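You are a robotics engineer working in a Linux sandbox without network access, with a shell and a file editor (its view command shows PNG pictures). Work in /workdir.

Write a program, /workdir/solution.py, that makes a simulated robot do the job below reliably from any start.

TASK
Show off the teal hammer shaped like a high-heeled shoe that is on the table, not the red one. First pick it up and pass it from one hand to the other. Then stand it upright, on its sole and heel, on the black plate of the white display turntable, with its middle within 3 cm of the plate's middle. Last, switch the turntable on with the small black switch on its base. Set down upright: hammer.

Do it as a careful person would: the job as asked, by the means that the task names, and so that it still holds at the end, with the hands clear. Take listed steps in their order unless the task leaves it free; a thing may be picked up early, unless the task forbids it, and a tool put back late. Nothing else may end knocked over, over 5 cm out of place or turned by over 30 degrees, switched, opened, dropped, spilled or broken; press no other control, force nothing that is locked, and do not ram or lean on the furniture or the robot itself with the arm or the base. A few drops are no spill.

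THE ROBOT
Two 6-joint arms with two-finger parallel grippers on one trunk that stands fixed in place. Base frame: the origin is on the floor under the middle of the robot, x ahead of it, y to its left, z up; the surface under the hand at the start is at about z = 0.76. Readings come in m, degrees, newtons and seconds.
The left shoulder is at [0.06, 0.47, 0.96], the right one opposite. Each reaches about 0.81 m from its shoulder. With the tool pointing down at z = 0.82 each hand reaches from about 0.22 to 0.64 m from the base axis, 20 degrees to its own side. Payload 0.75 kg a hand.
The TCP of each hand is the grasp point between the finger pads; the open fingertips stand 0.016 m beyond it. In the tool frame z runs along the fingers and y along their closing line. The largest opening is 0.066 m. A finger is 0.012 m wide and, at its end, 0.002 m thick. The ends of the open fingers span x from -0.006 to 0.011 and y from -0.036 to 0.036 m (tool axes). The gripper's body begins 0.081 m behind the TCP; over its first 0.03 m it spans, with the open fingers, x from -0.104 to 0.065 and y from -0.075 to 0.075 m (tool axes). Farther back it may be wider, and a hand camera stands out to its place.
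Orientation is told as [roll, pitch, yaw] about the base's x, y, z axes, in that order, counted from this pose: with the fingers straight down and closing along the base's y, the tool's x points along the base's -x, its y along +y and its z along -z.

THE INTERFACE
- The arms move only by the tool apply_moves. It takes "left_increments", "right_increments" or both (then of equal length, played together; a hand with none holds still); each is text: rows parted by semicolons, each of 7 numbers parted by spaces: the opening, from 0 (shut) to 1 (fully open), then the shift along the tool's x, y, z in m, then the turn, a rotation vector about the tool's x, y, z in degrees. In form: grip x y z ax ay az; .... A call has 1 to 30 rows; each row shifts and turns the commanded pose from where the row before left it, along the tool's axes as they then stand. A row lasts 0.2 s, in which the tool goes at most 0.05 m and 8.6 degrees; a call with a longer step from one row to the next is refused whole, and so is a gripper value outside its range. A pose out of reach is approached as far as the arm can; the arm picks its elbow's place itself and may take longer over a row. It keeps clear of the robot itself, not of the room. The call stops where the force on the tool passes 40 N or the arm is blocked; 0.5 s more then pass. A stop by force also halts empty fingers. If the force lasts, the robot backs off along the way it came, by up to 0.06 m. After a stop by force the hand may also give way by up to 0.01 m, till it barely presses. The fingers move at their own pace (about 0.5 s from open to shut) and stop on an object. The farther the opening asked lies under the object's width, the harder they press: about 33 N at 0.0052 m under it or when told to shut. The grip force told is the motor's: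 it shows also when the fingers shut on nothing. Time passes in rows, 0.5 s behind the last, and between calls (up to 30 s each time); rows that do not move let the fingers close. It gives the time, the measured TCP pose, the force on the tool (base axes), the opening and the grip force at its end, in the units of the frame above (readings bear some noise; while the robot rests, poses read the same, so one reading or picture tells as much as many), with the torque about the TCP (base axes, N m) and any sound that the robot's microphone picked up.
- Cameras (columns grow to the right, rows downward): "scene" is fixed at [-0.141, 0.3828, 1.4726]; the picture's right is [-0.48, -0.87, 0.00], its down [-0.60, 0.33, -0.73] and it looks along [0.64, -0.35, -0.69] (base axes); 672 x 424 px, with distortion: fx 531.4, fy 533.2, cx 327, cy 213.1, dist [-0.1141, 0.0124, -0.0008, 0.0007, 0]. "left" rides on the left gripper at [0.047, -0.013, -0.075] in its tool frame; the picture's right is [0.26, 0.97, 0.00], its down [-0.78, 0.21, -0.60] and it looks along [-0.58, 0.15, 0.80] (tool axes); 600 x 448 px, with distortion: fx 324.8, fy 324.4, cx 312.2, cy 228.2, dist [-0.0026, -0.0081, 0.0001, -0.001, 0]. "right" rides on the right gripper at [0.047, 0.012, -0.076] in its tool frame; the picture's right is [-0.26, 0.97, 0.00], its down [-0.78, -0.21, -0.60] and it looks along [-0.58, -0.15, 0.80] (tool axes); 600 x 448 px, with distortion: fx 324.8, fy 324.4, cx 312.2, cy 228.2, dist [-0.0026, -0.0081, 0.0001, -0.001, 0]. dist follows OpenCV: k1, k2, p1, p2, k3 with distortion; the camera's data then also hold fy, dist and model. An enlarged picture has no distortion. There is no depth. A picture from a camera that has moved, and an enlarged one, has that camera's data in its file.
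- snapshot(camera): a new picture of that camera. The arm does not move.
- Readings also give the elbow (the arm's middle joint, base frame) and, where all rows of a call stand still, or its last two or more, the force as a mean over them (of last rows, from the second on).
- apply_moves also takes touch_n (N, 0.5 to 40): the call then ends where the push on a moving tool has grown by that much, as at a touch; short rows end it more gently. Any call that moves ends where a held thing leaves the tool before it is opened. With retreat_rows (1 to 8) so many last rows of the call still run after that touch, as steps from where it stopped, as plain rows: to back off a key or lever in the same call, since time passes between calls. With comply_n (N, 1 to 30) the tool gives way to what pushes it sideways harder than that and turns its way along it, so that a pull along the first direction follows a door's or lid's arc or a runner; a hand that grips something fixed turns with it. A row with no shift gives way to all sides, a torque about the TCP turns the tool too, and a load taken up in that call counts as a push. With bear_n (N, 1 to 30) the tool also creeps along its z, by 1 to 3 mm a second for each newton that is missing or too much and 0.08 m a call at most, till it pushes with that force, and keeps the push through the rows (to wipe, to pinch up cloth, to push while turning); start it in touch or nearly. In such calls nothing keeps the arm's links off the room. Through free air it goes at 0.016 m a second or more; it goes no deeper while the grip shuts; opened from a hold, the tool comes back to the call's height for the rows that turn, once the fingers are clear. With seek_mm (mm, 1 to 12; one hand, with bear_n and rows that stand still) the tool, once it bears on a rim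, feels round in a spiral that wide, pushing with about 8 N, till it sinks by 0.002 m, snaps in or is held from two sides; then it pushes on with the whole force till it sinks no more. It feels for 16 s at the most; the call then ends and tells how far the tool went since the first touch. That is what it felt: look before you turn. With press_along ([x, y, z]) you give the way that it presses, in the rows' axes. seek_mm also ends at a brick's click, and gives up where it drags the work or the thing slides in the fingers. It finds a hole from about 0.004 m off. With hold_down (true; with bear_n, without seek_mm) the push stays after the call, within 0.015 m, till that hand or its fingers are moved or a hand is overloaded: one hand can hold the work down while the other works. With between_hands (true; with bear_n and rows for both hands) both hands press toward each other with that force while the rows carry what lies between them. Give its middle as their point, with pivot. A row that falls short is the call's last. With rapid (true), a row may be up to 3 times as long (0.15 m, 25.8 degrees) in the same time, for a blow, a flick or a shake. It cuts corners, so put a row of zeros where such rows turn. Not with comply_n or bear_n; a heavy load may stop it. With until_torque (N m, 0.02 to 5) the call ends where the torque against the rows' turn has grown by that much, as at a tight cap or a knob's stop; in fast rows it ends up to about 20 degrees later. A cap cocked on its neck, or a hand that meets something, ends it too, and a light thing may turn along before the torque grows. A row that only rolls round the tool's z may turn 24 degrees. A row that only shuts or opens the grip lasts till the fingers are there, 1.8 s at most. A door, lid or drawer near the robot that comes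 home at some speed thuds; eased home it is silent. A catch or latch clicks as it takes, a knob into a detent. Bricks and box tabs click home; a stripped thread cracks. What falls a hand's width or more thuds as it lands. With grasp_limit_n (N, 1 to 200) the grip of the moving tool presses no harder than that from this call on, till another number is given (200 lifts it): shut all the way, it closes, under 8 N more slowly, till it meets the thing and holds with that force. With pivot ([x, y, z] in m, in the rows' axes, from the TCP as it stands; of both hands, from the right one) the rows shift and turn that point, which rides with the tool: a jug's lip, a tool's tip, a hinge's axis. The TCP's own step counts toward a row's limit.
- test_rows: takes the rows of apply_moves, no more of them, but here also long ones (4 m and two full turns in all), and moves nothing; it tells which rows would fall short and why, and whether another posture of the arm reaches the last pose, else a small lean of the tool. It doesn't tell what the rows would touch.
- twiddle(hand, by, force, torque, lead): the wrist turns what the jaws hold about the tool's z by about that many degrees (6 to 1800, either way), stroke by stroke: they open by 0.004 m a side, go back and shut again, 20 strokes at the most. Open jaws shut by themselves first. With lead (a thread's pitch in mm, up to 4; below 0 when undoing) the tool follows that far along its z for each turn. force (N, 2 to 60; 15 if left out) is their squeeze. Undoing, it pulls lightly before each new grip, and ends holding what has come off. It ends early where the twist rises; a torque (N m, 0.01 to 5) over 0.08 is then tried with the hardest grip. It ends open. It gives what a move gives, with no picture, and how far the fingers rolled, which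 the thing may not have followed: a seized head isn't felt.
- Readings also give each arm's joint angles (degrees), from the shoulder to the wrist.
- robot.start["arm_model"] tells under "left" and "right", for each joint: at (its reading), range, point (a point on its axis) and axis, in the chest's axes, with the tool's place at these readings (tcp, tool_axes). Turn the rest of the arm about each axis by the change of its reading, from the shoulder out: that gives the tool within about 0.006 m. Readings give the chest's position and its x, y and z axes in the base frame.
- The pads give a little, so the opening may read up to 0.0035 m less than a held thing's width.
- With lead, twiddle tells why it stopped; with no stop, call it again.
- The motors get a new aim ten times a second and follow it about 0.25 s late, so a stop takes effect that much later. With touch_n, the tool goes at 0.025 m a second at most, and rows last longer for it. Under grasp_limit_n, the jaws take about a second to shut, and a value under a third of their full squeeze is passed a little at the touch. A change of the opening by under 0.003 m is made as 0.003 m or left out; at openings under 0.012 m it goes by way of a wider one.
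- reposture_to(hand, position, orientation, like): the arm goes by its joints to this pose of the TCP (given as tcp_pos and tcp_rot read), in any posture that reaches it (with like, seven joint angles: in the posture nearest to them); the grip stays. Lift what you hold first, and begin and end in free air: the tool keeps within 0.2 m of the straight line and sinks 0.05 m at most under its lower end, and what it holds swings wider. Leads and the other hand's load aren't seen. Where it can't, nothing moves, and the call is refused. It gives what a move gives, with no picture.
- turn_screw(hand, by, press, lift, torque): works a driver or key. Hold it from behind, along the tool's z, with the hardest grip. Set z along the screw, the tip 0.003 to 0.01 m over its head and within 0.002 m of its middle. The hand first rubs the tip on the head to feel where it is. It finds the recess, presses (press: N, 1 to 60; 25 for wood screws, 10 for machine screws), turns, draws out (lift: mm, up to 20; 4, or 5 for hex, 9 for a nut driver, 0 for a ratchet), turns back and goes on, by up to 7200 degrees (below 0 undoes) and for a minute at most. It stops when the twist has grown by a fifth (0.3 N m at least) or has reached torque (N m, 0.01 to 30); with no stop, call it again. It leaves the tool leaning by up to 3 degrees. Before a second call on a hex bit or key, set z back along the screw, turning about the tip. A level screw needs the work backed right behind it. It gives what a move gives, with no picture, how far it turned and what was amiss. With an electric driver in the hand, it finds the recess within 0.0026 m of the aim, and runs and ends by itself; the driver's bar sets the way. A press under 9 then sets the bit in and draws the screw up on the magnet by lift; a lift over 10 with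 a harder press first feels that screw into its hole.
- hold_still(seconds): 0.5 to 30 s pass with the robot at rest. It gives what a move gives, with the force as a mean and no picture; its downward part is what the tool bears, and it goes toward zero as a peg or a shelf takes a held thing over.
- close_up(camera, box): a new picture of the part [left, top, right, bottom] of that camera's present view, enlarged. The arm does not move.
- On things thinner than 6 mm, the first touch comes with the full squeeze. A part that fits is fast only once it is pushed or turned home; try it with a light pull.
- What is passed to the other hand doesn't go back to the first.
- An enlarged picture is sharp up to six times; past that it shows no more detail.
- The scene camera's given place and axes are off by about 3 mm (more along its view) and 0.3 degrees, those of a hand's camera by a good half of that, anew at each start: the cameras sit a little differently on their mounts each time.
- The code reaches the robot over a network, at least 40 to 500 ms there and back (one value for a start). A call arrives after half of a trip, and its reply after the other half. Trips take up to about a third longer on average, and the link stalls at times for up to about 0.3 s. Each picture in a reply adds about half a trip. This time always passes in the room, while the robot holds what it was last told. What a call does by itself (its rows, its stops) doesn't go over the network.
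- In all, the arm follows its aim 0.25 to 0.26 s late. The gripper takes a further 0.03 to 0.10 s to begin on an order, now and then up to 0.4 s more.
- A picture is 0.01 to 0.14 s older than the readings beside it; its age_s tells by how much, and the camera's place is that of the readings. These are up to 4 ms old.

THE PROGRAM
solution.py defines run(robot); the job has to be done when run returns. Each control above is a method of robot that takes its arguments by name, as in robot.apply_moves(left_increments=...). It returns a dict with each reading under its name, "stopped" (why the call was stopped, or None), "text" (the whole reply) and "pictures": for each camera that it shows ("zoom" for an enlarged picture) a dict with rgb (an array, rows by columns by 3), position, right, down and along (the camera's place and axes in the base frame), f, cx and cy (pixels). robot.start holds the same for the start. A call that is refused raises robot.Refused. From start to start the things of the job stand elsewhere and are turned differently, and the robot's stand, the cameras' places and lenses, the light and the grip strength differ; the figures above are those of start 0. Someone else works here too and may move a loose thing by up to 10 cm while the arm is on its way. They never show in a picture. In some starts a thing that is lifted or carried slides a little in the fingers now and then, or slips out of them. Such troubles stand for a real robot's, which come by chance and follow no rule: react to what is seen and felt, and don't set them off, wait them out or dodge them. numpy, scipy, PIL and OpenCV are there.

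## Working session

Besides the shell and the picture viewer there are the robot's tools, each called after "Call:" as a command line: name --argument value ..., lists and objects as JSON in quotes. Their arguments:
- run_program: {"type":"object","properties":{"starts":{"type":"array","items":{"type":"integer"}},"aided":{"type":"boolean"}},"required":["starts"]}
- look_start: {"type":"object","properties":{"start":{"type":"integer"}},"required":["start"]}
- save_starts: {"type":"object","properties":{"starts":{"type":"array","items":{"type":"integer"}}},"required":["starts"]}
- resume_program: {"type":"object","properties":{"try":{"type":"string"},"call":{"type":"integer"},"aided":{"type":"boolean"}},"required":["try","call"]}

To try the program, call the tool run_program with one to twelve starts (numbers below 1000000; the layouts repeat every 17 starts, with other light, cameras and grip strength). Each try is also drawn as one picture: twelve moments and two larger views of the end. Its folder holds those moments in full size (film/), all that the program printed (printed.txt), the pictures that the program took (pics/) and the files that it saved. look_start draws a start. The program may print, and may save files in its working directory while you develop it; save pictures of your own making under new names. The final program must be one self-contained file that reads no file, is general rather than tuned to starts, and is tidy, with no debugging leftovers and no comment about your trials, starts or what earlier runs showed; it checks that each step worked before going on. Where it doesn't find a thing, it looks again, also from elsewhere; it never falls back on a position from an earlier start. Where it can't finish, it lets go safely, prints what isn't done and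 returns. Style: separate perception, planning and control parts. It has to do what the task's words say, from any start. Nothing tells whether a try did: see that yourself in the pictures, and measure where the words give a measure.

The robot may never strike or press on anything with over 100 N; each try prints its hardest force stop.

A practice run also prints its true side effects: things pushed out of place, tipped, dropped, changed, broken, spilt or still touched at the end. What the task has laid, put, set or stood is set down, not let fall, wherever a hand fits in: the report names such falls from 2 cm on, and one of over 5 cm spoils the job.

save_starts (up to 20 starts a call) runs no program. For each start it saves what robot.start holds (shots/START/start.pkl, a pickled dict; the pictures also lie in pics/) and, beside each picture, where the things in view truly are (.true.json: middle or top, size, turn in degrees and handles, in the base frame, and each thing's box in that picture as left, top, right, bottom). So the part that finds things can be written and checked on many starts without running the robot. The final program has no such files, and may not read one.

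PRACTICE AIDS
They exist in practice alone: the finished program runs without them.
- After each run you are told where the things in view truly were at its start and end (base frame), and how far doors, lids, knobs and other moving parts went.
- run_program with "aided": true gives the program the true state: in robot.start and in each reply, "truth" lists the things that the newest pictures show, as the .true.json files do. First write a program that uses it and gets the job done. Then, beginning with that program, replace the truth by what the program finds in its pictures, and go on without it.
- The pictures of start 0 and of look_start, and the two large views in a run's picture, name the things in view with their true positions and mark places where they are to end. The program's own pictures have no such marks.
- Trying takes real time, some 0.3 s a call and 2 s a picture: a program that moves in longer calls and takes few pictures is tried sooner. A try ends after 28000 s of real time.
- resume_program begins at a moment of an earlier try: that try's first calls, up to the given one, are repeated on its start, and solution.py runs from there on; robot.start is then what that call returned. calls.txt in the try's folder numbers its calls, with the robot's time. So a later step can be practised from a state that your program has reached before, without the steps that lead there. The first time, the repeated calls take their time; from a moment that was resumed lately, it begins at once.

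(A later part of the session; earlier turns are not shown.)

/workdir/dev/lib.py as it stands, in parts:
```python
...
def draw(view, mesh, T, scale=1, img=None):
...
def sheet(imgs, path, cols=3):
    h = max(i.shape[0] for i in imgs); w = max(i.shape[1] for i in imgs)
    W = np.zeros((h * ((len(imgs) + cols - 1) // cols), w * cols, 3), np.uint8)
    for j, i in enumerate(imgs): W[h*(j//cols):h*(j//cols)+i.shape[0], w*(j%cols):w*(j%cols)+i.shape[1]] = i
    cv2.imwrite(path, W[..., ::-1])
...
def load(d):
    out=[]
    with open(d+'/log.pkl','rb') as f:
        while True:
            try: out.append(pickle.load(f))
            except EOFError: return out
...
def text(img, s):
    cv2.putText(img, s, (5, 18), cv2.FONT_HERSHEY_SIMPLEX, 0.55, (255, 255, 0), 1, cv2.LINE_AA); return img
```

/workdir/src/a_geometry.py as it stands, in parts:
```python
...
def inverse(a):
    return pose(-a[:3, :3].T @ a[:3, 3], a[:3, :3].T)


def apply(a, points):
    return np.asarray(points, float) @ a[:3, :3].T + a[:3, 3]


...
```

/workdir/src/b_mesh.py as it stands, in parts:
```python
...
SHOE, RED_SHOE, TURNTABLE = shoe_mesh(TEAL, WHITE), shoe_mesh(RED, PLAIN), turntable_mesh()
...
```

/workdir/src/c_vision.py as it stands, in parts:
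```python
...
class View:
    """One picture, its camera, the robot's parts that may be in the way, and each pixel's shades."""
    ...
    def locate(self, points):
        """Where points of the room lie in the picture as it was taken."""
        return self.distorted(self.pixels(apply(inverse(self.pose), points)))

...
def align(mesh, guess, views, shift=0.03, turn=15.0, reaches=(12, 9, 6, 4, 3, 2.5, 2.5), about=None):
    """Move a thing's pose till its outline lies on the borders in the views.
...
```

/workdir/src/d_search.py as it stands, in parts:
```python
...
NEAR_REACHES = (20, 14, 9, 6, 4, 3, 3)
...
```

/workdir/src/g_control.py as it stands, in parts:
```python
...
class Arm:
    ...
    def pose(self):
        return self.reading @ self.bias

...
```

```bash
cd /workdir && grep -v "move " runs/012_start1/notes.txt | cut -c1-230 | head -150
```

```text
  0   0.0 lens left [-0.5  0.9  3.7]
  0   0.0 lens right [ 1.7 -1.6 -2.7]
  2   0.0 FOUND tt ('[0.4655 0.0444 0.7597] [   0.    -0.2 -179.9]', [0.4457, 0.0444, 0.7803]) 
  3   0.0    track tt m 0.98 sh 0.78 sp 5.1 d [ 1.5 -2.2 -4.2] [-0.8  1.9 -0.3]
  3   0.0    bias right [ 7.  -0.6 -0.1] [-0.8 -1.9 -0.2]
  4   0.0 red [ 0.4317 -0.3006  0.7597] [-0.   0.   0.4]
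  6   0.0 FOUND shoe ('[0.4715 0.3147 0.7598] [ 0.   0.  -0.5]', [0.4726, 0.3147, 0.7983]) TRUE [0.474, 0.321, 0.798] yaw 0.0 tilt 0
  6   0.0   travel right [ 0.28 -0.3   1.04]
  7   7.7 PICK left [-0.031   0.      0.0383] [ 0. 30.  0.] 0.066
  7   7.7   grip left 0.066 0.066
  7   7.7   travel left [0.481 0.315 0.867]
  9  12.1    track shoe m 1.00 sh 0.84 sp 2.5 d [ 3.2  6.2 -5.7] [ 0.7 -2.5  0.6] | belief [0.4726 0.3147 0.7983] -0.5 0.1 TRUE [0.474, 0.321, 0.798] yaw 0.0 tilt 0
  9  12.1    bias left [ 2.9 -5.3 -4.8] [0.3 2.5 0.9]
 12  14.0    track shoe m 0.98 sh 0.68 sp 1.3 d [0.6 0.3 0. ] [-0.2 -0.1 -0.1] | belief [0.4726 0.3147 0.7983] -0.5 0.1 TRUE [0.474, 0.321, 0.798] yaw 0.0 tilt 0
 12  14.0    bias left [ 3.4 -5.8 -4.5] [0.2 2.5 0.7]
 14  15.2    track shoe m 0.98 sh 0.69 sp 0.8 d [ 0.1 -0.1 -0.2] [-0.1  0.1 -0.1] | belief [0.4726 0.3147 0.7983] -0.5 0.1 TRUE [0.474, 0.321, 0.798] yaw 0.0 tilt 0
 14  15.2    bias left [ 3.6 -5.8 -4.7] [0.1 2.4 0.6]
 17  17.2    track shoe m 0.95 sh 0.62 sp 0.6 d [-0.  -0.2  0.1] [ 0.2  0.3 -0.3] | belief [0.4726 0.3147 0.7983] -0.5 0.1 TRUE [0.474, 0.321, 0.798] yaw 0.0 tilt 0
 17  17.2    bias left [ 3.4 -5.7 -4.4] [0.4 2.2 0.4]
 18  18.8   grip left 0.0 0.0232
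 19  18.8    track shoe m 0.96 sh 0.41 sp 0.9 d [-0.1  0.1 -0.1] [ 0.5 -0.2 -0.3] | belief [0.4726 0.3147 0.7983] -0.5 0.1 TRUE [0.474, 0.321, 0.798] yaw 0.0 tilt 0
 19  18.8    held left None [-0.0308 -0.0004  0.0386] [-1.  29.5  0. ]
 21  21.0    track shoe m 0.60 sh 0.54 sp 2.8 d [ 7.1 -4.9 -5.7] [-0.6 -9.5 -4.6] | belief [0.4698 0.3163 0.8814] -0.8 1.5 TRUE [0.472, 0.321, 0.859] yaw -3.0 tilt 4
 21  21.0    held left None [-0.0308 -0.0004  0.0386] [-1.  29.5  0. ]
 21  21.0 PASS 1.0 [0.4678 0.0572 0.8408] [ 0.  0. 80.] [-0.0611  0.      0.0624] [  0. -36.   0.]
 21  21.0   travel left [0.463 0.027 0.879]
 23  26.3    track shoe m 0.95 sh 0.52 sp 0.8 d [  1.5  -3.3 -19.2] [-1.   1.5 -2.3] | belief [0.4723 0.0582 0.8868] 79.9 1.5 TRUE [0.469, 0.058, 0.865] yaw 77.0 tilt 4
 23  26.3    held left None [-0.0279  0.0005  0.057 ] [-2.4 28.3  1.6]
 24  26.3    track shoe m 0.99 sh 0.54 sp 0.6 d [-0.1 -0.1 -0.8] [ 0.3  0.7 -0.5] | belief [0.4738 0.0549 0.8676] 77.5 0.4 TRUE [0.469, 0.058, 0.865] yaw 77.0 tilt 4
 24  26.3    held left None [-0.0278  0.0004  0.0579] [-3.3 28.4  1.7]
 24  26.3 PASS 0.78 [0.4678 0.0572 0.8408] [ 0.  0. 80.] [-0.0607  0.      0.0631] [  0. -42.   0.]
 24  26.3   travel left [0.463 0.03  0.899]
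 26  28.4    track shoe m 0.98 sh 0.54 sp 0.6 d [0.2 0.3 1. ] [ 0.1  0.1 -0.1] | belief [0.4655 0.0598 0.8644] 79.9 1.2 TRUE [0.461, 0.063, 0.863] yaw 79.0 tilt 4
 26  28.4    held left None [-0.0281  0.0005  0.0569] [-3.5 28.5  1.7]
 26  28.4   watch
 27  28.4    track shoe m 0.98 sh 0.86 sp 6.0 d [-2.6 -2.8  2.7] [ 1.7  2.7 -0.5] | belief [0.4657 0.0601 0.8654] 79.8 1.3 TRUE [0.461, 0.063, 0.863] yaw 79.0 tilt 4
 27  28.4    bias left [ 7.5 -4.2 -4.8] [-2.4  0.9 -0.4]
 28  29.7   grip right 0.066 0.066
 28  29.7   travel right [ 0.447 -0.056  0.963]
 30  34.1    track shoe m 0.86 sh 0.97 sp 4.6 d [-3.  -3.1 -6.2] [1.7 1.1 0.9] | belief [0.4666 0.0581 0.8793] 80.0 0.4 TRUE [0.465, 0.064, 0.875] yaw 80.0 tilt 1
 30  34.1    bias right [-3.3  1.  -3.4] [ 0.9 -0.4 -0.4]
 32  35.3    track shoe m 0.86 sh 0.91 sp 4.4 d [ 1.6  1.8 -1. ] [ 0.3  0.1 -0.1] | belief [0.4666 0.0581 0.8793] 80.0 0.4 TRUE [0.465, 0.064, 0.875] yaw 80.0 tilt 1
 32  35.3    bias right [-2.9  2.3 -5.6] [ 0.9 -0.1 -0.6]
 34  36.5    track shoe m 0.60 sh 0.92 sp 2.4 d [ 0.1 -0.3  0.5] [ 0.2 -0.1  0.1] | belief [0.4666 0.0581 0.8793] 80.0 0.4 TRUE [0.465, 0.065, 0.875] yaw 80.0 tilt 0
 34  36.5 TROUBLE the shoe is no longer where it was
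 34  36.5   grip right 0.066 0.066
 36  37.9    track shoe m 0.96 sh 0.54 sp 0.6 d [0.5 1.1 2. ] [ 0.  0. -0.] | belief [0.4666 0.0581 0.8793] 80.0 0.4 TRUE [0.465, 0.065, 0.876] yaw 80.0 tilt 0
 36  37.9    held left None [-0.0293  0.0008  0.0549] [-3.5 28.5  1.7]
 36  37.9 PASS 0.64 [0.4678 0.0572 0.8408] [ 0.  0. 80.] [-0.0607  0.      0.0631] [  0. -42.   0.]
 36  37.9   travel left [0.462 0.029 0.896]
 38  39.5    track shoe m 0.98 sh 0.54 sp 0.6 d [-0.3 -1.  -2. ] [-0.1 -0.   0. ] | belief [0.4692 0.0588 0.8834] 80.1 0.5 TRUE [0.467, 0.063, 0.876] yaw 81.0 tilt 1
 38  39.5    held left None [-0.0283  0.0006  0.0569] [-3.5 28.5  1.7]
 38  39.5   watch
 39  39.5    track shoe m 0.95 sh 0.88 sp 6.7 d [ 0.5 -0.6 -0.8] [ 0.1  0.6 -0.2] | belief [0.4689 0.0578 0.8815] 80.2 0.6 TRUE [0.467, 0.063, 0.876] yaw 81.0 tilt 1
 39  39.5    bias left [ 7.5 -4.7 -3.8] [-3.   0.8 -0.5]
 39  39.5   grip right 0.066 0.066
 39  39.5   travel right [ 0.45  -0.056  0.965]
 41  41.2    track shoe m 0.88 sh 0.91 sp 5.2 d [-1.  -0.5  3.6] [ 1.9 -1.2 -0.2] | belief [0.4694 0.0573 0.8807] 80.0 0.3 TRUE [0.467, 0.063, 0.876] yaw 81.0 tilt 1
 41  41.2    bias right [-6.1 -0.3 -3.7] [ 0.2  2.  -0.2]
 44  43.1    track shoe m 0.79 sh 0.92 sp 4.4 d [ 0.3 -0.4 -0.1] [-0.2  0.3  0.1] | belief [0.4694 0.0573 0.8807] 80.0 0.3 TRUE [0.467, 0.063, 0.876] yaw 81.0 tilt 1
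 44  43.1    bias right [-6.   0.6 -3.3] [ 0.5  1.7 -0.3]
 46  44.3    track shoe m 0.74 sh 0.89 sp 2.6 d [ 0.5  0.3 -0.2] [-0.3 -0.3  0. ] | belief [0.4694 0.0573 0.8807] 80.0 0.3 TRUE [0.467, 0.063, 0.876] yaw 81.0 tilt 1
 46  44.3    bias right [-5.5  0.9 -3.6] [ 0.3  1.5 -0. ]
 51  47.8    track shoe m 0.61 sh 0.91 sp 1.6 d [0.6 0.3 1.7] [0. 0. 0.] | belief [0.4694 0.0573 0.8807] 80.0 0.3 TRUE [0.467, 0.063, 0.876] yaw 81.0 tilt 1
 51  47.8 TROUBLE the shoe is no longer where it was
 51  47.8   grip right 0.066 0.066
 53  49.4    track shoe m 0.98 sh 0.55 sp 0.6 d [-0.7  0.3  0.4] [0.1 0.  0. ] | belief [0.4694 0.0573 0.8807] 80.0 0.3 TRUE [0.467, 0.063, 0.876] yaw 81.0 tilt 1
 53  49.4    held left None [-0.0284 -0.0001  0.0565] [-3.5 28.6  1.7]
 53  49.4 PASS 0.76 [0.4678 0.0572 0.8408] [ 0.  0. 80.] [-0.0607  0.      0.0631] [  0. -42.   0.]
 53  49.4   travel left [0.463 0.029 0.897]
 55  51.0    track shoe m 0.98 sh 0.55 sp 0.6 d [ 0.7 -0.2 -0.5] [ 0.  0. -0.] | belief [0.4679 0.0587 0.8785] 80.1 0.2 TRUE [0.467, 0.064, 0.873] yaw 81.0 tilt 1
 55  51.0    held left None [-0.0283  0.0006  0.057 ] [-3.5 28.6  1.7]
 55  51.0   watch
 56  51.0    track shoe m 0.94 sh 0.87 sp 6.4 d [-0.2  0.2 -0.6] [ 0.   0.3 -0.2] | belief [0.4686 0.0584 0.878 ] 80.1 0.1 TRUE [0.466, 0.064, 0.873] yaw 81.0 tilt 1
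 56  51.0    bias left [ 7.1 -4.5 -3.4] [-3.4  0.8 -0.5]
 56  51.0   grip right 0.066 0.066
 56  51.0   travel right [ 0.448 -0.055  0.962]
 58  52.7    track shoe m 0.90 sh 0.91 sp 6.2 d [-1.3  0.5  1.1] [ 0.6 -0.3  0.8] | belief [0.4684 0.0586 0.8774] 79.9 0.2 TRUE [0.466, 0.064, 0.873] yaw 81.0 tilt 1
 58  52.7    bias right [-6.3  0.7 -3.4] [0.6 2.2 0.7]
 61  54.6    track shoe m 0.79 sh 0.94 sp 4.0 d [ 0.1 -0.2  0.6] [-0.3  0.3  0.2] | belief [0.4684 0.0586 0.8774] 79.9 0.2 TRUE [0.466, 0.064, 0.873] yaw 81.0 tilt 1
 61  54.6    bias right [-5.5  1.4 -2.7] [0.9 1.9 0.7]
 64  56.6    track shoe m 0.79 sh 0.88 sp 2.5 d [0.3 0.7 0.4] [-0.  -0.3  0. ] | belief [0.4684 0.0586 0.8774] 79.9 0.2 TRUE [0.466, 0.064, 0.874] yaw 81.0 tilt 1
 64  56.6    bias right [-4.7  1.4 -2.9] [0.7 1.9 0.9]
 66  57.8    track shoe m 0.57 sh 0.91 sp 1.7 d [ 0.5 -0.2  2.3] [-0.1 -0.  -0. ] | belief [0.4684 0.0586 0.8774] 79.9 0.2 TRUE [0.466, 0.064, 0.874] yaw 81.0 tilt 1
 66  57.8 TROUBLE the shoe is no longer where it was
 66  57.8   grip right 0.066 0.066
 68  59.4    track shoe m 0.99 sh 0.54 sp 0.6 d [-0.4  0.3  1. ] [ 0.  -0.1 -0.1] | belief [0.4684 0.0586 0.8774] 79.9 0.2 TRUE [0.466, 0.064, 0.874] yaw 81.0 tilt 1
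 68  59.4    held left None [-0.0285  0.0002  0.056 ] [-3.5 28.6  1.8]
 68  59.4 PASS 0.76 [0.4678 0.0572 0.8408] [ 0.  0. 80.] [-0.0607  0.      0.0631] [  0. -42.   0.]
 68  59.4   travel left [0.463 0.029 0.897]
 70  61.0    track shoe m 0.98 sh 0.54 sp 0.7 d [ 0.6 -0.2 -0.8] [0.1 0.  0. ] | belief [0.4674 0.0592 0.8795] 79.8 0.1 TRUE [0.466, 0.064, 0.874] yaw 81.0 tilt 1
 70  61.0    held left None [-0.0283  0.0008  0.0568] [-3.5 28.7  1.8]
 70  61.0   watch
 71  61.0    track shoe m 0.93 sh 0.88 sp 6.5 d [-0.2 -0.2  0.2] [ 0.1 -0.1  0. ] | belief [0.4679 0.059  0.8788] 79.8 0.1 TRUE [0.466, 0.064, 0.874] yaw 81.0 tilt 1
 71  61.0    bias left [ 7.4 -4.3 -3.5] [-3.3  0.8 -0.5]
 71  61.0   grip right 0.066 0.066
 71  61.0   travel right [ 0.447 -0.055  0.963]
 73  62.7    track shoe m 0.89 sh 0.89 sp 6.2 d [-0.7 -1.1  1.3] [ 0.8 -0.6  0.4] | belief [0.4677 0.0588 0.879 ] 79.8 0.1 TRUE [0.466, 0.064, 0.875] yaw 81.0 tilt 1
 73  62.7    bias right [-6.8  0.9 -1.5] [0.7 2.8 1.5]
 76  64.6    track shoe m 0.85 sh 0.92 sp 4.1 d [0.2 0.4 0.7] [-0.1  0.4  0. ] | belief [0.4677 0.0588 0.879 ] 79.8 0.1 TRUE [0.466, 0.064, 0.876] yaw 81.0 tilt 1
 76  64.6    bias right [-5.6  1.6 -1.3] [0.9 2.6 1.3]
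 79  66.6    track shoe m 0.76 sh 0.88 sp 2.4 d [0.3 0.5 0.7] [-0.1  0.   0. ] | belief [0.4677 0.0588 0.879 ] 79.8 0.1 TRUE [0.466, 0.064, 0.876] yaw 80.0 tilt 1
 79  66.6    bias right [-4.5  1.9 -1.1] [1.  2.4 1.3]
 81  68.0    track shoe m 0.54 sh 0.91 sp 1.6 d [0.4 0.3 2.3] [0.2 0.2 0.1] | belief [0.4677 0.0588 0.879 ] 79.8 0.1 TRUE [0.466, 0.064, 0.876] yaw 80.0 tilt 1
 81  68.0 TROUBLE the shoe is no longer where it was
 81  68.0   grip right 0.066 0.066
 83  69.7    track shoe m 1.00 sh 0.54 sp 0.6 d [-0.  -0.9  2.3] [-0.1 -0.2 -0. ] | belief [0.4677 0.0588 0.879 ] 79.8 0.1 TRUE [0.466, 0.064, 0.877] yaw 80.0 tilt 1
 83  69.7    held left None [-0.0275  0.0008  0.0545] [-3.2 28.6  1.9]
 83  69.7 PASS 0.75 [0.472  0.0557 0.8408] [ 0.  0. 60.] [-0.0611  0.      0.0624] [  0. -36.   0.]
 83  69.7   travel left [0.458 0.032 0.895]
 85  72.4    track shoe m 0.99 sh 0.57 sp 0.6 d [-0.5  0.6 -2.4] [0.2 0.2 0.1] | belief [0.4732 0.0547 0.8894] 60.0 0.5 TRUE [0.472, 0.062, 0.883] yaw 61.0 tilt 2
 85  72.4    held left None [-0.0278  0.0002  0.057 ] [-3.5 28.6  1.7]
 85  72.4   watch
 86  72.4    track shoe m 0.97 sh 0.88 sp 3.9 d [1.7 1.  0.4] [-0.3 -0.5 -0.9] | belief [0.4727 0.0553 0.887 ] 60.1 0.3 TRUE [0.472, 0.062, 0.883] yaw 61.0 tilt 2
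 86  72.4    bias left [ 6.1 -4.8 -4.6] [-3.2  0.9  0.5]
 87  73.8   grip right 0.066 0.066
 87  73.8   travel right [ 0.419 -0.038  0.97 ]
 89  76.4    track shoe m 0.81 sh 0.91 sp 5.6 d [-2.2 -5.3 -7.6] [-1.7  1.3  0.2] | belief [0.474  0.0561 0.8808] 60.0 0.7 TRUE [0.472, 0.062, 0.875] yaw 62.0 tilt 2
 89  76.4    bias right [-8.5  3.3 -2.6] [1.4 0.3 1.3]
 92  78.4    track shoe m 0.89 sh 0.92 sp 3.7 d [0.4 0.5 0.7] [ 0.5 -0.2  0.1] | belief [0.474  0.0561 0.8808] 60.0 0.7 TRUE [0.472, 0.062, 0.875] yaw 62.0 tilt 1
 92  78.4    bias right [-8.5  3.6 -2.8] [1.5 0.8 1.3]
 94  79.8    track shoe m 0.77 sh 0.99 sp 2.3 d [-0.1  1.2 -0.4] [ 0.2 -0.1  0. ] | belief [0.474  0.0561 0.8808] 60.0 0.7 TRUE [0.472, 0.062, 0.875] yaw 62.0 tilt 1
 94  79.8    bias right [-8.2  3.  -3.8] [1.5 1.  1.3]
 96  81.0    track shoe m 0.64 sh 0.90 sp 2.0 d [ 1.2  0.6 -0.9] [-0.  -0.3 -0. ] | belief [0.474  0.0561 0.8808] 60.0 0.7 TRUE [0.472, 0.062, 0.874] yaw 62.0 tilt 1
 96  81.0    bias right [-7.9  3.6 -5.2] [1.3 1.1 1.4]
 98  83.6   grip right 0.0 0.0297
 99  84.8   grip left 0.066 0.066
102  87.1    track shoe m 0.59 sh 0.89 sp 3.7 d [ 0.2  1.1 -0.2] [-0.   0.1 -0.1] | belief [0.4743 0.0558 0.8767] 60.1 1.0 TRUE [0.472, 0.062, 0.87] yaw 62.0 tilt 2
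102  87.1    held right None [-0.059   0.0005  0.0635] [ -0.2 -36.4   0.2]
102  87.1 PUT right [0.47   0.0566 0.8007] [ 0.  0. 70.]
102  87.1   travel right [0.449 0.001 0.904]
104  89.3    track shoe m 0.55 sh 0.89 sp 3.3 d [ 0.5  0.9 -0.4] [-0.5 -0.5  0.1] | belief [0.4678 0.0556 0.8771] 69.9 0.3 TRUE [0.466, 0.06, 0.868] yaw 71.0 tilt 2
104  89.3    held right None [-0.059   0.0005  0.0635] [ -0.2 -36.4   0.2]
104  89.3   watch
105  89.3    track tt m 1.00 sh 0.71 sp 8.9 d [3.5 1.8 6. ] [-0.1  0.2 -1.2]
105  89.3    bias left [ 6.3 -0.8  1.8] [-2.5  0.7 -0.4]
106  89.3    track shoe m 0.86 sh 1.30 sp 0.9 d [ -3.6   0.7 -10. ] [-1.2  0.9  0.2] | belief [0.4678 0.0556 0.8771] 69.9 0.3 TRUE [0.466, 0.06, 0.868] yaw 71.0 tilt 2
106  89.3    bias right [-2.8  6.8  1.7] [0.9 2.5 1.5]
108  90.8    track shoe m 0.59 sh 0.88 sp 3.7 d [-0.4 -0.3 -0.2] [-0.7 -0.3  0.1] | belief [0.4694 0.0577 0.8572] 70.1 0.1 TRUE [0.471, 0.061, 0.857] yaw 71.0 tilt 2
108  90.8    held right None [-0.059   0.0005  0.0635] [ -0.2 -36.4   0.2]
108  90.8   watch
109  90.8    track tt m 1.00 sh 0.70 sp 8.9 d [-0.   0.1 -0.1] [-0.1  0.1  0. ]
109  90.8    bias left [ 6.8 -0.6  1.8] [-2.4  0.6 -0.4]
110  90.8    track shoe m 0.87 sh 1.36 sp 1.0 d [-0.5 -0.7 -1.4] [-1.   0.3  0.2] | belief [0.4694 0.0577 0.8572] 70.1 0.1 TRUE [0.472, 0.061, 0.857] yaw 71.0 tilt 2
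110  90.8    bias right [-2.4  6.8  1.7] [0.7 3.6 1.3]
111  92.4   lower right
113  94.7   bears at [0.472  0.0589 0.8005] [ 0.3 -0.5 69.9]
114  96.3   grip right 0.066 0.0658
115  97.9   travel left [0.28 0.3  1.04]
116 102.7   travel right [ 0.28 -0.3   1.04]
```

```bash
cd /workdir && cat > dev/v1.py <<'E'
import sys; sys.path.insert(0,'/workdir/dev')
from lib import *
def tracks(d):
    out=[]
    with open(d+'/tracks.pkl','rb') as f:
        while True:
            try: out.append(pickle.load(f))
            except EOFError: return out
if __name__=='__main__':
    imgs=[]
    for spec in sys.argv[1:]:
        d,n=spec.split(':'); n=int(n)
        for t in tracks('runs/'+d):
            if t[0]==n and t[1]=='shoe':
                a,k=t[4][0]; v=View(*a,**k)
                f=align(SHOE,t[2],[v],0.006,4.0,NEAR_REACHES)
                imgs.append(cv2.resize(v.rgb,None,fx=1.5,fy=1.5,interpolation=cv2.INTER_CUBIC)); imgs.append(text(draw(v,SHOE,f.pose,1.5),'%s %.2f'%(spec,f.match)))
    sheet(imgs,'dev/o.png',2)
E
python3 dev/v1.py 012_start1:81 012_start1:34
```

```text
(no output)
```

View /workdir/dev/o.png

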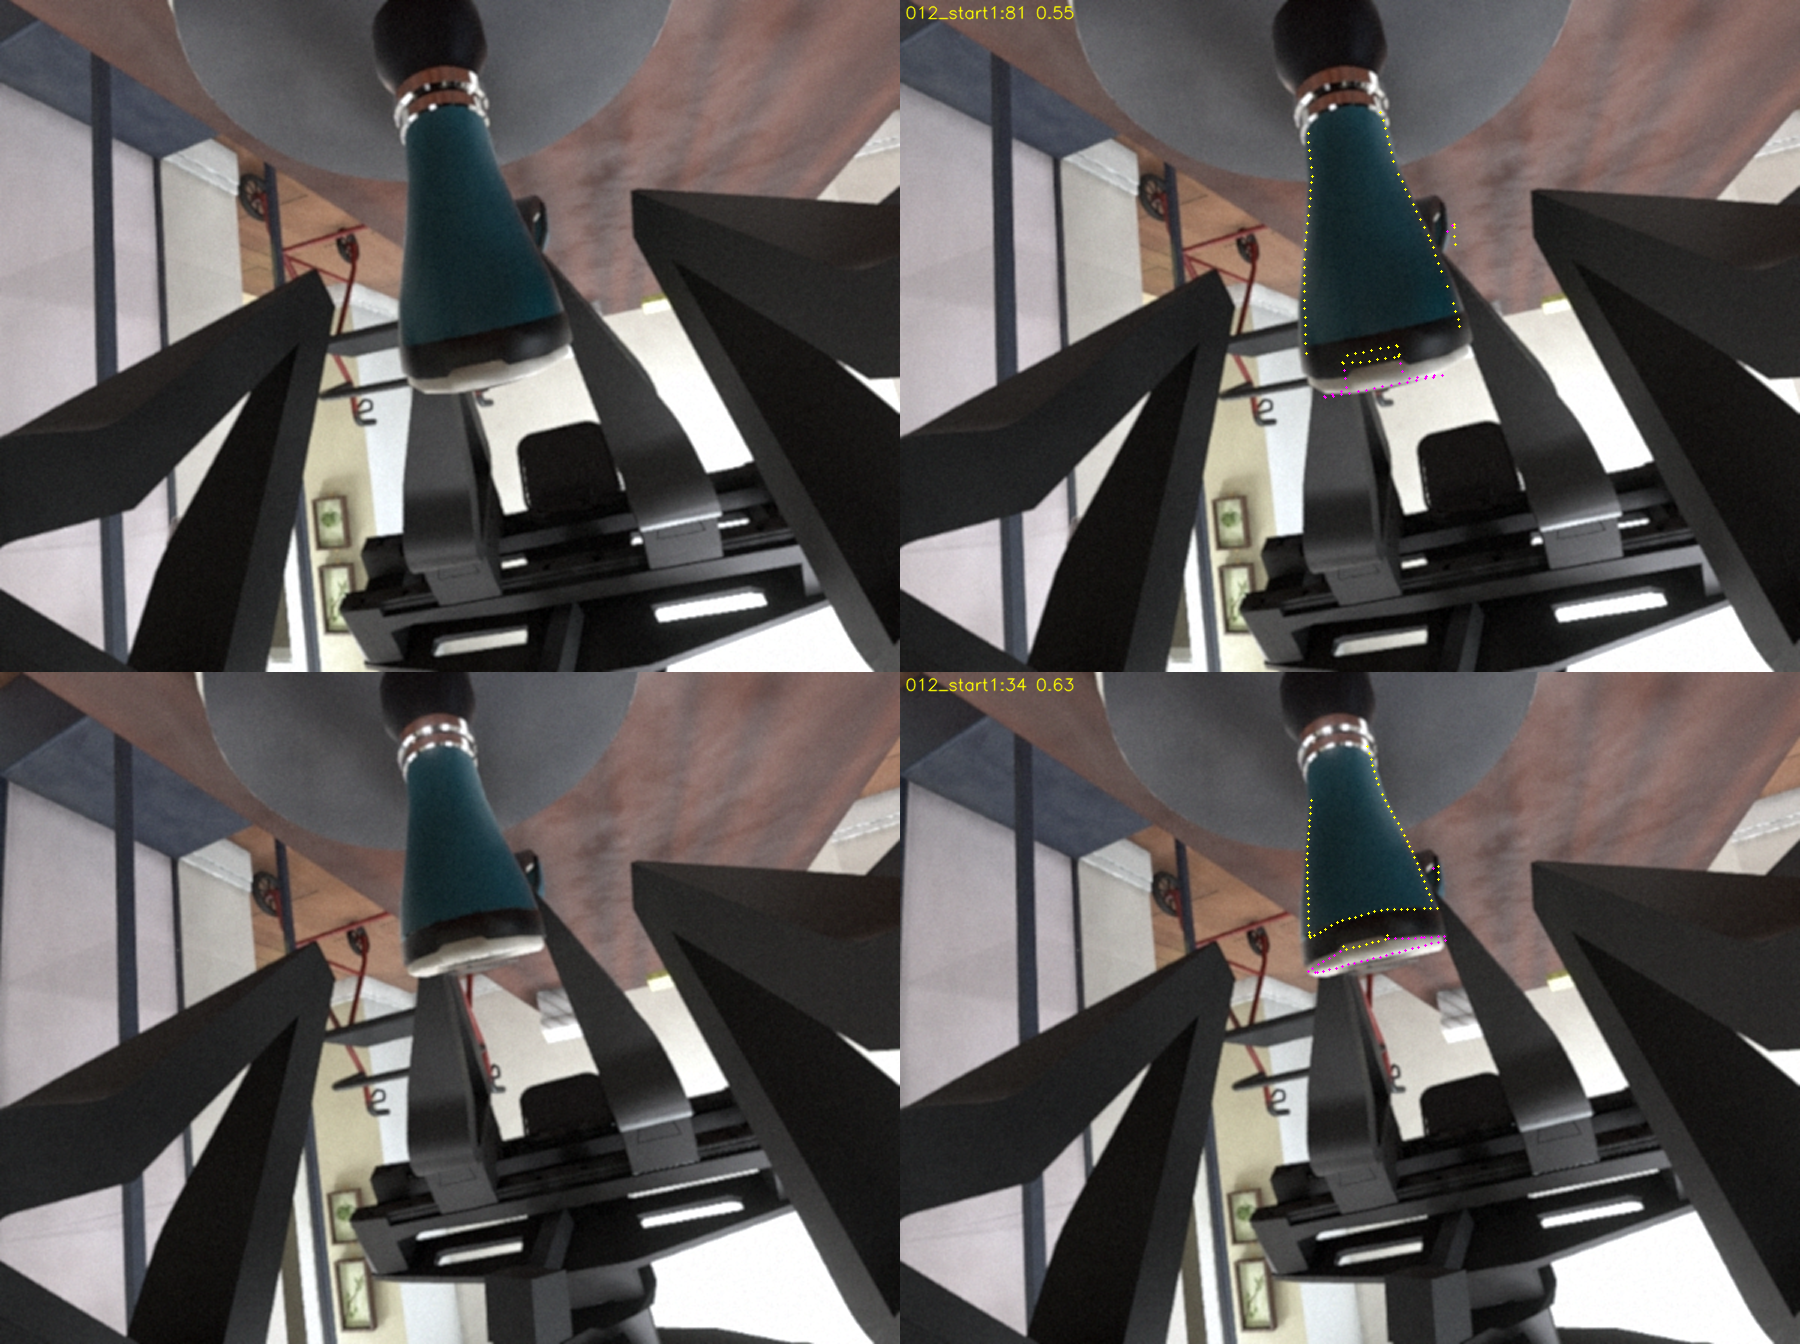

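```bash
cd /workdir && cat dev/e4.py && cat dev/fitshoe.py && python3 - <<'E'
import sys; sys.path.insert(0,'/workdir/dev')
from v1 import *
ts=[t for t in tracks('runs/011_start6') if t[1]=='shoe']
imgs=[]
for t in ts:
    a,k=t[4][0]; v=View(*a,**k)
    c=apply(inverse(t[2]),v.pose[:3,3]); print(t[0],round(t[3],2),c.round(3))
E
```

```text
def run(robot):
    job = Job(robot); L = job.left
    job.find_turntable(); job.find_shoe(); job.park(job.right)
    for k in range(3):
        try:
            g = BY_THE_ARCH[0]; job.travel(L, backed(job.shoe @ g.tool, 0.08)); L.settle(backed(job.shoe @ g.tool, 0.03), 0.005)
            if job.sight(L, SHOE, job.shoe): break
            job.back_off(L); job.park(L); job.find_shoe()
        except Trouble: pass
    job.back_off(L)
    for az, tilt, pt, ds in [(0, 36, (-0.068, 0, 0.066), (0.08, 0.04, 0.01)), (-40, 45, (-0.068, 0, 0.05), (0.08, 0.04)), (-90, 50, (-0.05, 0, 0.04), (0.09, 0.05)), (-90, 25, (-0.04, 0, 0.04), (0.09,)),
                             (-140, 35, (-0.04, 0, 0.04), (0.09,)), (50, 45, (-0.068, 0, 0.05), (0.08, 0.04)), (90, 40, (-0.03, 0, 0.04), (0.1, 0.06))]:
        T = job.shoe @ tool_pose(pt, az, tilt)
        if job.planner.reach('left', [backed(T, d) for d in ds]) < 0: note('skip', az); continue
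        try:
            job.travel(L, backed(T, 0.1))
            for d in ds:
                L.settle(backed(T, d), 0.005); job.sight(L, SHOE, job.shoe)
            job.back_off(L, 0.1 - d)
        except Trouble: pass
    job.park(L)
    for i, g in enumerate(BY_THE_HEEL): note(i, round(job.planner.ease('left', job.shoe, g), 2), round(max(job.planner.ease('left', p, g) for p in job.planner.places('left', ON_ITS_SIDE)), 2))
import sys; sys.path.insert(0,'/workdir/dev')
from lib import *
import pickle
from scipy.optimize import least_squares
P0=dict(
 sx=np.array([-84,-80,-72,-62,-52,-42,-31,-20,-10,0,10,20,31,42,53,64,75,84.]),
 sw=np.array([5,11,14.5,14.8,14.2,13,12,12.6,14.3,16.5,19.5,22,23,22.5,19.5,15,9,2.5]),
 sz=np.array([75.5,75,73.5,71.5,68,62,52,40,28,17,10,7,6,6,6.5,7.5,9,11.]),
 th=np.array([5.]),
 vx=np.array([13,20,31,42,53,64,75,81.]), vh=np.array([22,23,22,20,17,13,7,2.]),
 hr=np.array([10,11,11,9,8.5,9,10.5,13.5]), hz=np.array([0,2,12,15,22,35,50,68.]), hx=np.array([-70.,-69]),
 fl=np.array([24,33,20,10.]), ov=np.array([-64.6,73,8.8,1.4,12]))
def build(P):
    x,w,z=P['sx'],P['sw'],P['sz']
    slope=np.gradient(z,x); n=np.stack([-slope,np.ones_like(x)],1)/np.hypot(slope,1)[:,None]
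    t=P['th'][0]
    rings=[[(a,b,c),(a,-b,c),(a-t*m[0],-b,c-t*m[1]),(a-t*m[0],b,c-t*m[1])] for a,b,c,m in zip(x,w,z,n)]
    sole=loft(np.array(rings)/1000,[WHITE,DARK,DARK,DARK])
    ang=np.linspace(0,np.pi,9)
    vamp=loft(np.array([[(a,(np.interp(a,x,w)+0.4)*np.cos(q),np.interp(a,x,z)+0.1+h*np.sin(q)) for q in ang] for a,h in zip(P['vx'],P['vh'])])/1000,TEAL,closed=False)
    ang=np.arange(12)*np.pi/6
    rings=np.array([[(np.interp(h,[0,70],P['hx'])+r*np.cos(q),r*np.sin(q),h) for q in ang] for r,h in zip(P['hr'],P['hz'])])
    rings[-1,:,2]=np.interp(rings[-1,:,0],x,z)-t+0.5
    heel=loft(rings/1000,np.array([DARK,DARK,DARK,OTHER,TEAL,TEAL,TEAL])[:,None])
    f=P['fl']; flower=lathe([(0,-0.004),(f[2]/1000,0),(0,0.003)],OTHER,10,pose((f[0]/1000,0,f[1]/1000),(0,f[3],0)))
    o=P['ov']; oval=lathe([(o[2]/1000,0),(0,0.0002)],DARK,16,pose((o[0]/1000,0,o[1]/1000),(0,o[4],0)),o[3])
    return sole,vamp,heel,flower,oval
keys=['sw','sz','th','vh','hr','hx','ov','vx','hz','sx']
sig=dict(sw=3,sz=6,th=1,vh=4,hr=2,hx=2,ov=np.array([2,1,2,.2,5]),vx=np.array([3]+[.01]*6+[3]),hz=np.array([.01]*4+[3,.01,.01,.01]),sx=np.array([.3]+[1.5]*16+[.3]))
def pack(P): return np.concatenate([P[k] for k in keys])
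def unpack(v):
    P=dict(P0);i=0
    for k in keys: P[k]=v[i:i+len(P0[k])]; i+=len(P0[k])
    return P
def verts(P): return np.concatenate([p[0] for p in build(P)])
def fit(views,Ts,psig,P=P0):
    v=pack(P);v0=pack(P0);S=np.concatenate([np.broadcast_to(sig[k],P0[k].shape) for k in keys]); nv=len(v)
    d=np.zeros((len(views),6))
    for reach in [14,10,8,6,5,4,3,3,3]:
        mesh=Mesh(*build(unpack(v)));V0=mesh.vertices
        dV=np.stack([(verts(unpack(v+1e-3*e))-V0)/1e-3 for e in np.eye(nv)],-1)
        data=[]
        for w,T,dd in zip(views,Ts,d):
            C=inverse(w.pose)@T@pose(dd[:3],dd[3:]); o=outline(mesh,C,w,500); px=w.pixels(apply(C,o.points))
            off,pk=find_borders(w,px,o,reach); g=pk>0.12
            data.append((o.points[g],(dV[o.edges[:,0]]*(1-o.shares[...,None])+dV[o.edges[:,1]]*o.shares[...,None])[g],(px+off[:,None]*o.normals)[g],o.normals[g]))
        def res(u):
            r=[]
            for k,(w,T,(pts,J,tg,nn)) in enumerate(zip(views,Ts,data)):
                dd=u[nv+6*k:nv+6*k+6]; C=inverse(w.pose)@T@pose(dd[:3],dd[3:])
                e=np.sum((w.pixels(apply(C,pts+J@(u[:nv]-v)))-tg)*nn,1); s=reach/3
                r.append(0.5*np.sign(e)*s*np.sqrt(np.log1p((e/s)**2))); r.append(dd/psig[k])
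            Q=unpack(u[:nv]); sl=np.arctan2(np.diff(Q['sz']),np.diff(Q['sx']))
            r+= [(u[:nv]-v0)/S, np.diff(sl)/0.15, np.diff(Q['vh'],2)/2, [(Q['sz'][0]-75.8)/.3]]
            return np.concatenate(r)
        s=least_squares(res,np.concatenate([v,d.ravel()]),x_scale=np.concatenate([np.ones(nv),np.tile([1e-3]*3+[1]*3,len(views))]),max_nfev=6)
        v=s.x[:nv];d=s.x[nv:].reshape(-1,6); print(reach,round(s.cost,1),sum(len(x[0]) for x in data))
    return unpack(v),d
if __name__=='__main__':
    views=[];Ts=[]
    for i in [8,0,10,15,6,16]:
        t,p=pickle.load(open(f'runs/003_start{i}/zooms.pkl','rb'))['shoe hammer']
        views.append(View(p));Ts.append(pose((*t['centre'][:2],0.76)))
    P,d=fit(views,Ts,[np.array([.004,.004,.004,.3,.3,.3])]*6)
    np.set_printoptions(precision=1)
    for k in P: print(k,P[k])
    print(d*[1000,1000,1000,1,1,1])
    pickle.dump(P,open('dev/P.pkl','wb'))
    m=Mesh(*build(P))
    sheet([draw(w,m,T@pose(dd[:3],dd[3:]))[:,130:560] for w,T,dd in zip(views,Ts,d)],'dev/fit.png')
8 0.98 [-0.021 -0.01   0.152]
12 0.87 [-0.202 -0.012  0.167]
14 0.91 [-0.17  -0.011  0.136]
16 0.73 [-0.159 -0.011  0.108]
21 0.79 [-0.183  0.083  0.129]
23 0.69 [-0.161  0.059  0.099]
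27 0.88 [-0.064  0.148  0.12 ]
29 0.81 [-0.063  0.121  0.089]
33 0.98 [-0.049  0.113  0.166]
37 0.97 [0.049 0.086 0.147]
42 0.75 [-0.164 -0.112  0.129]
44 0.88 [-0.134 -0.094  0.1  ]
47 0.95 [-0.018 -0.143  0.146]
49 0.81 [-0.02  -0.123  0.116]
```

```bash
cd /workdir && cat > dev/v2.py <<'E'
import sys; sys.path.insert(0,'/workdir/dev')
from v1 import *
def crop(v,T,mesh,size=600,over=True):
    px=v.locate(apply(T,mesh.vertices)); lo=np.clip(px.min(0)-8,0,v.size); hi=np.clip(px.max(0)+8,0,v.size)
    s=size/max(hi-lo); img=draw(v,mesh,T,s) if over else cv2.resize(v.rgb,None,fx=s,fy=s,interpolation=cv2.INTER_CUBIC)
    lo=(lo*s).astype(int);hi=(hi*s).astype(int)
    return np.ascontiguousarray(img[lo[1]:hi[1],lo[0]:hi[0]])
if __name__=='__main__':
    imgs=[]
    over=sys.argv[1]=='1'
    for spec in sys.argv[2:]:
        d,ns=spec.split(':')
        for t in tracks('runs/'+d):
            if str(t[0]) in ns.split(',') and t[1]=='shoe':
                a,k=t[4][0]; v=View(*a,**k)
                f=align(SHOE,t[2],[v],0.006,4.0,NEAR_REACHES)
                imgs.append(text(crop(v,f.pose,SHOE,over=over),'%s %d %.2f'%(d,t[0],f.match)))
    sheet(imgs,'dev/o.png',3)
E
python3 dev/v2.py 0 011_start6:16,23,29,44,49,37
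```

```text
(no output)
```

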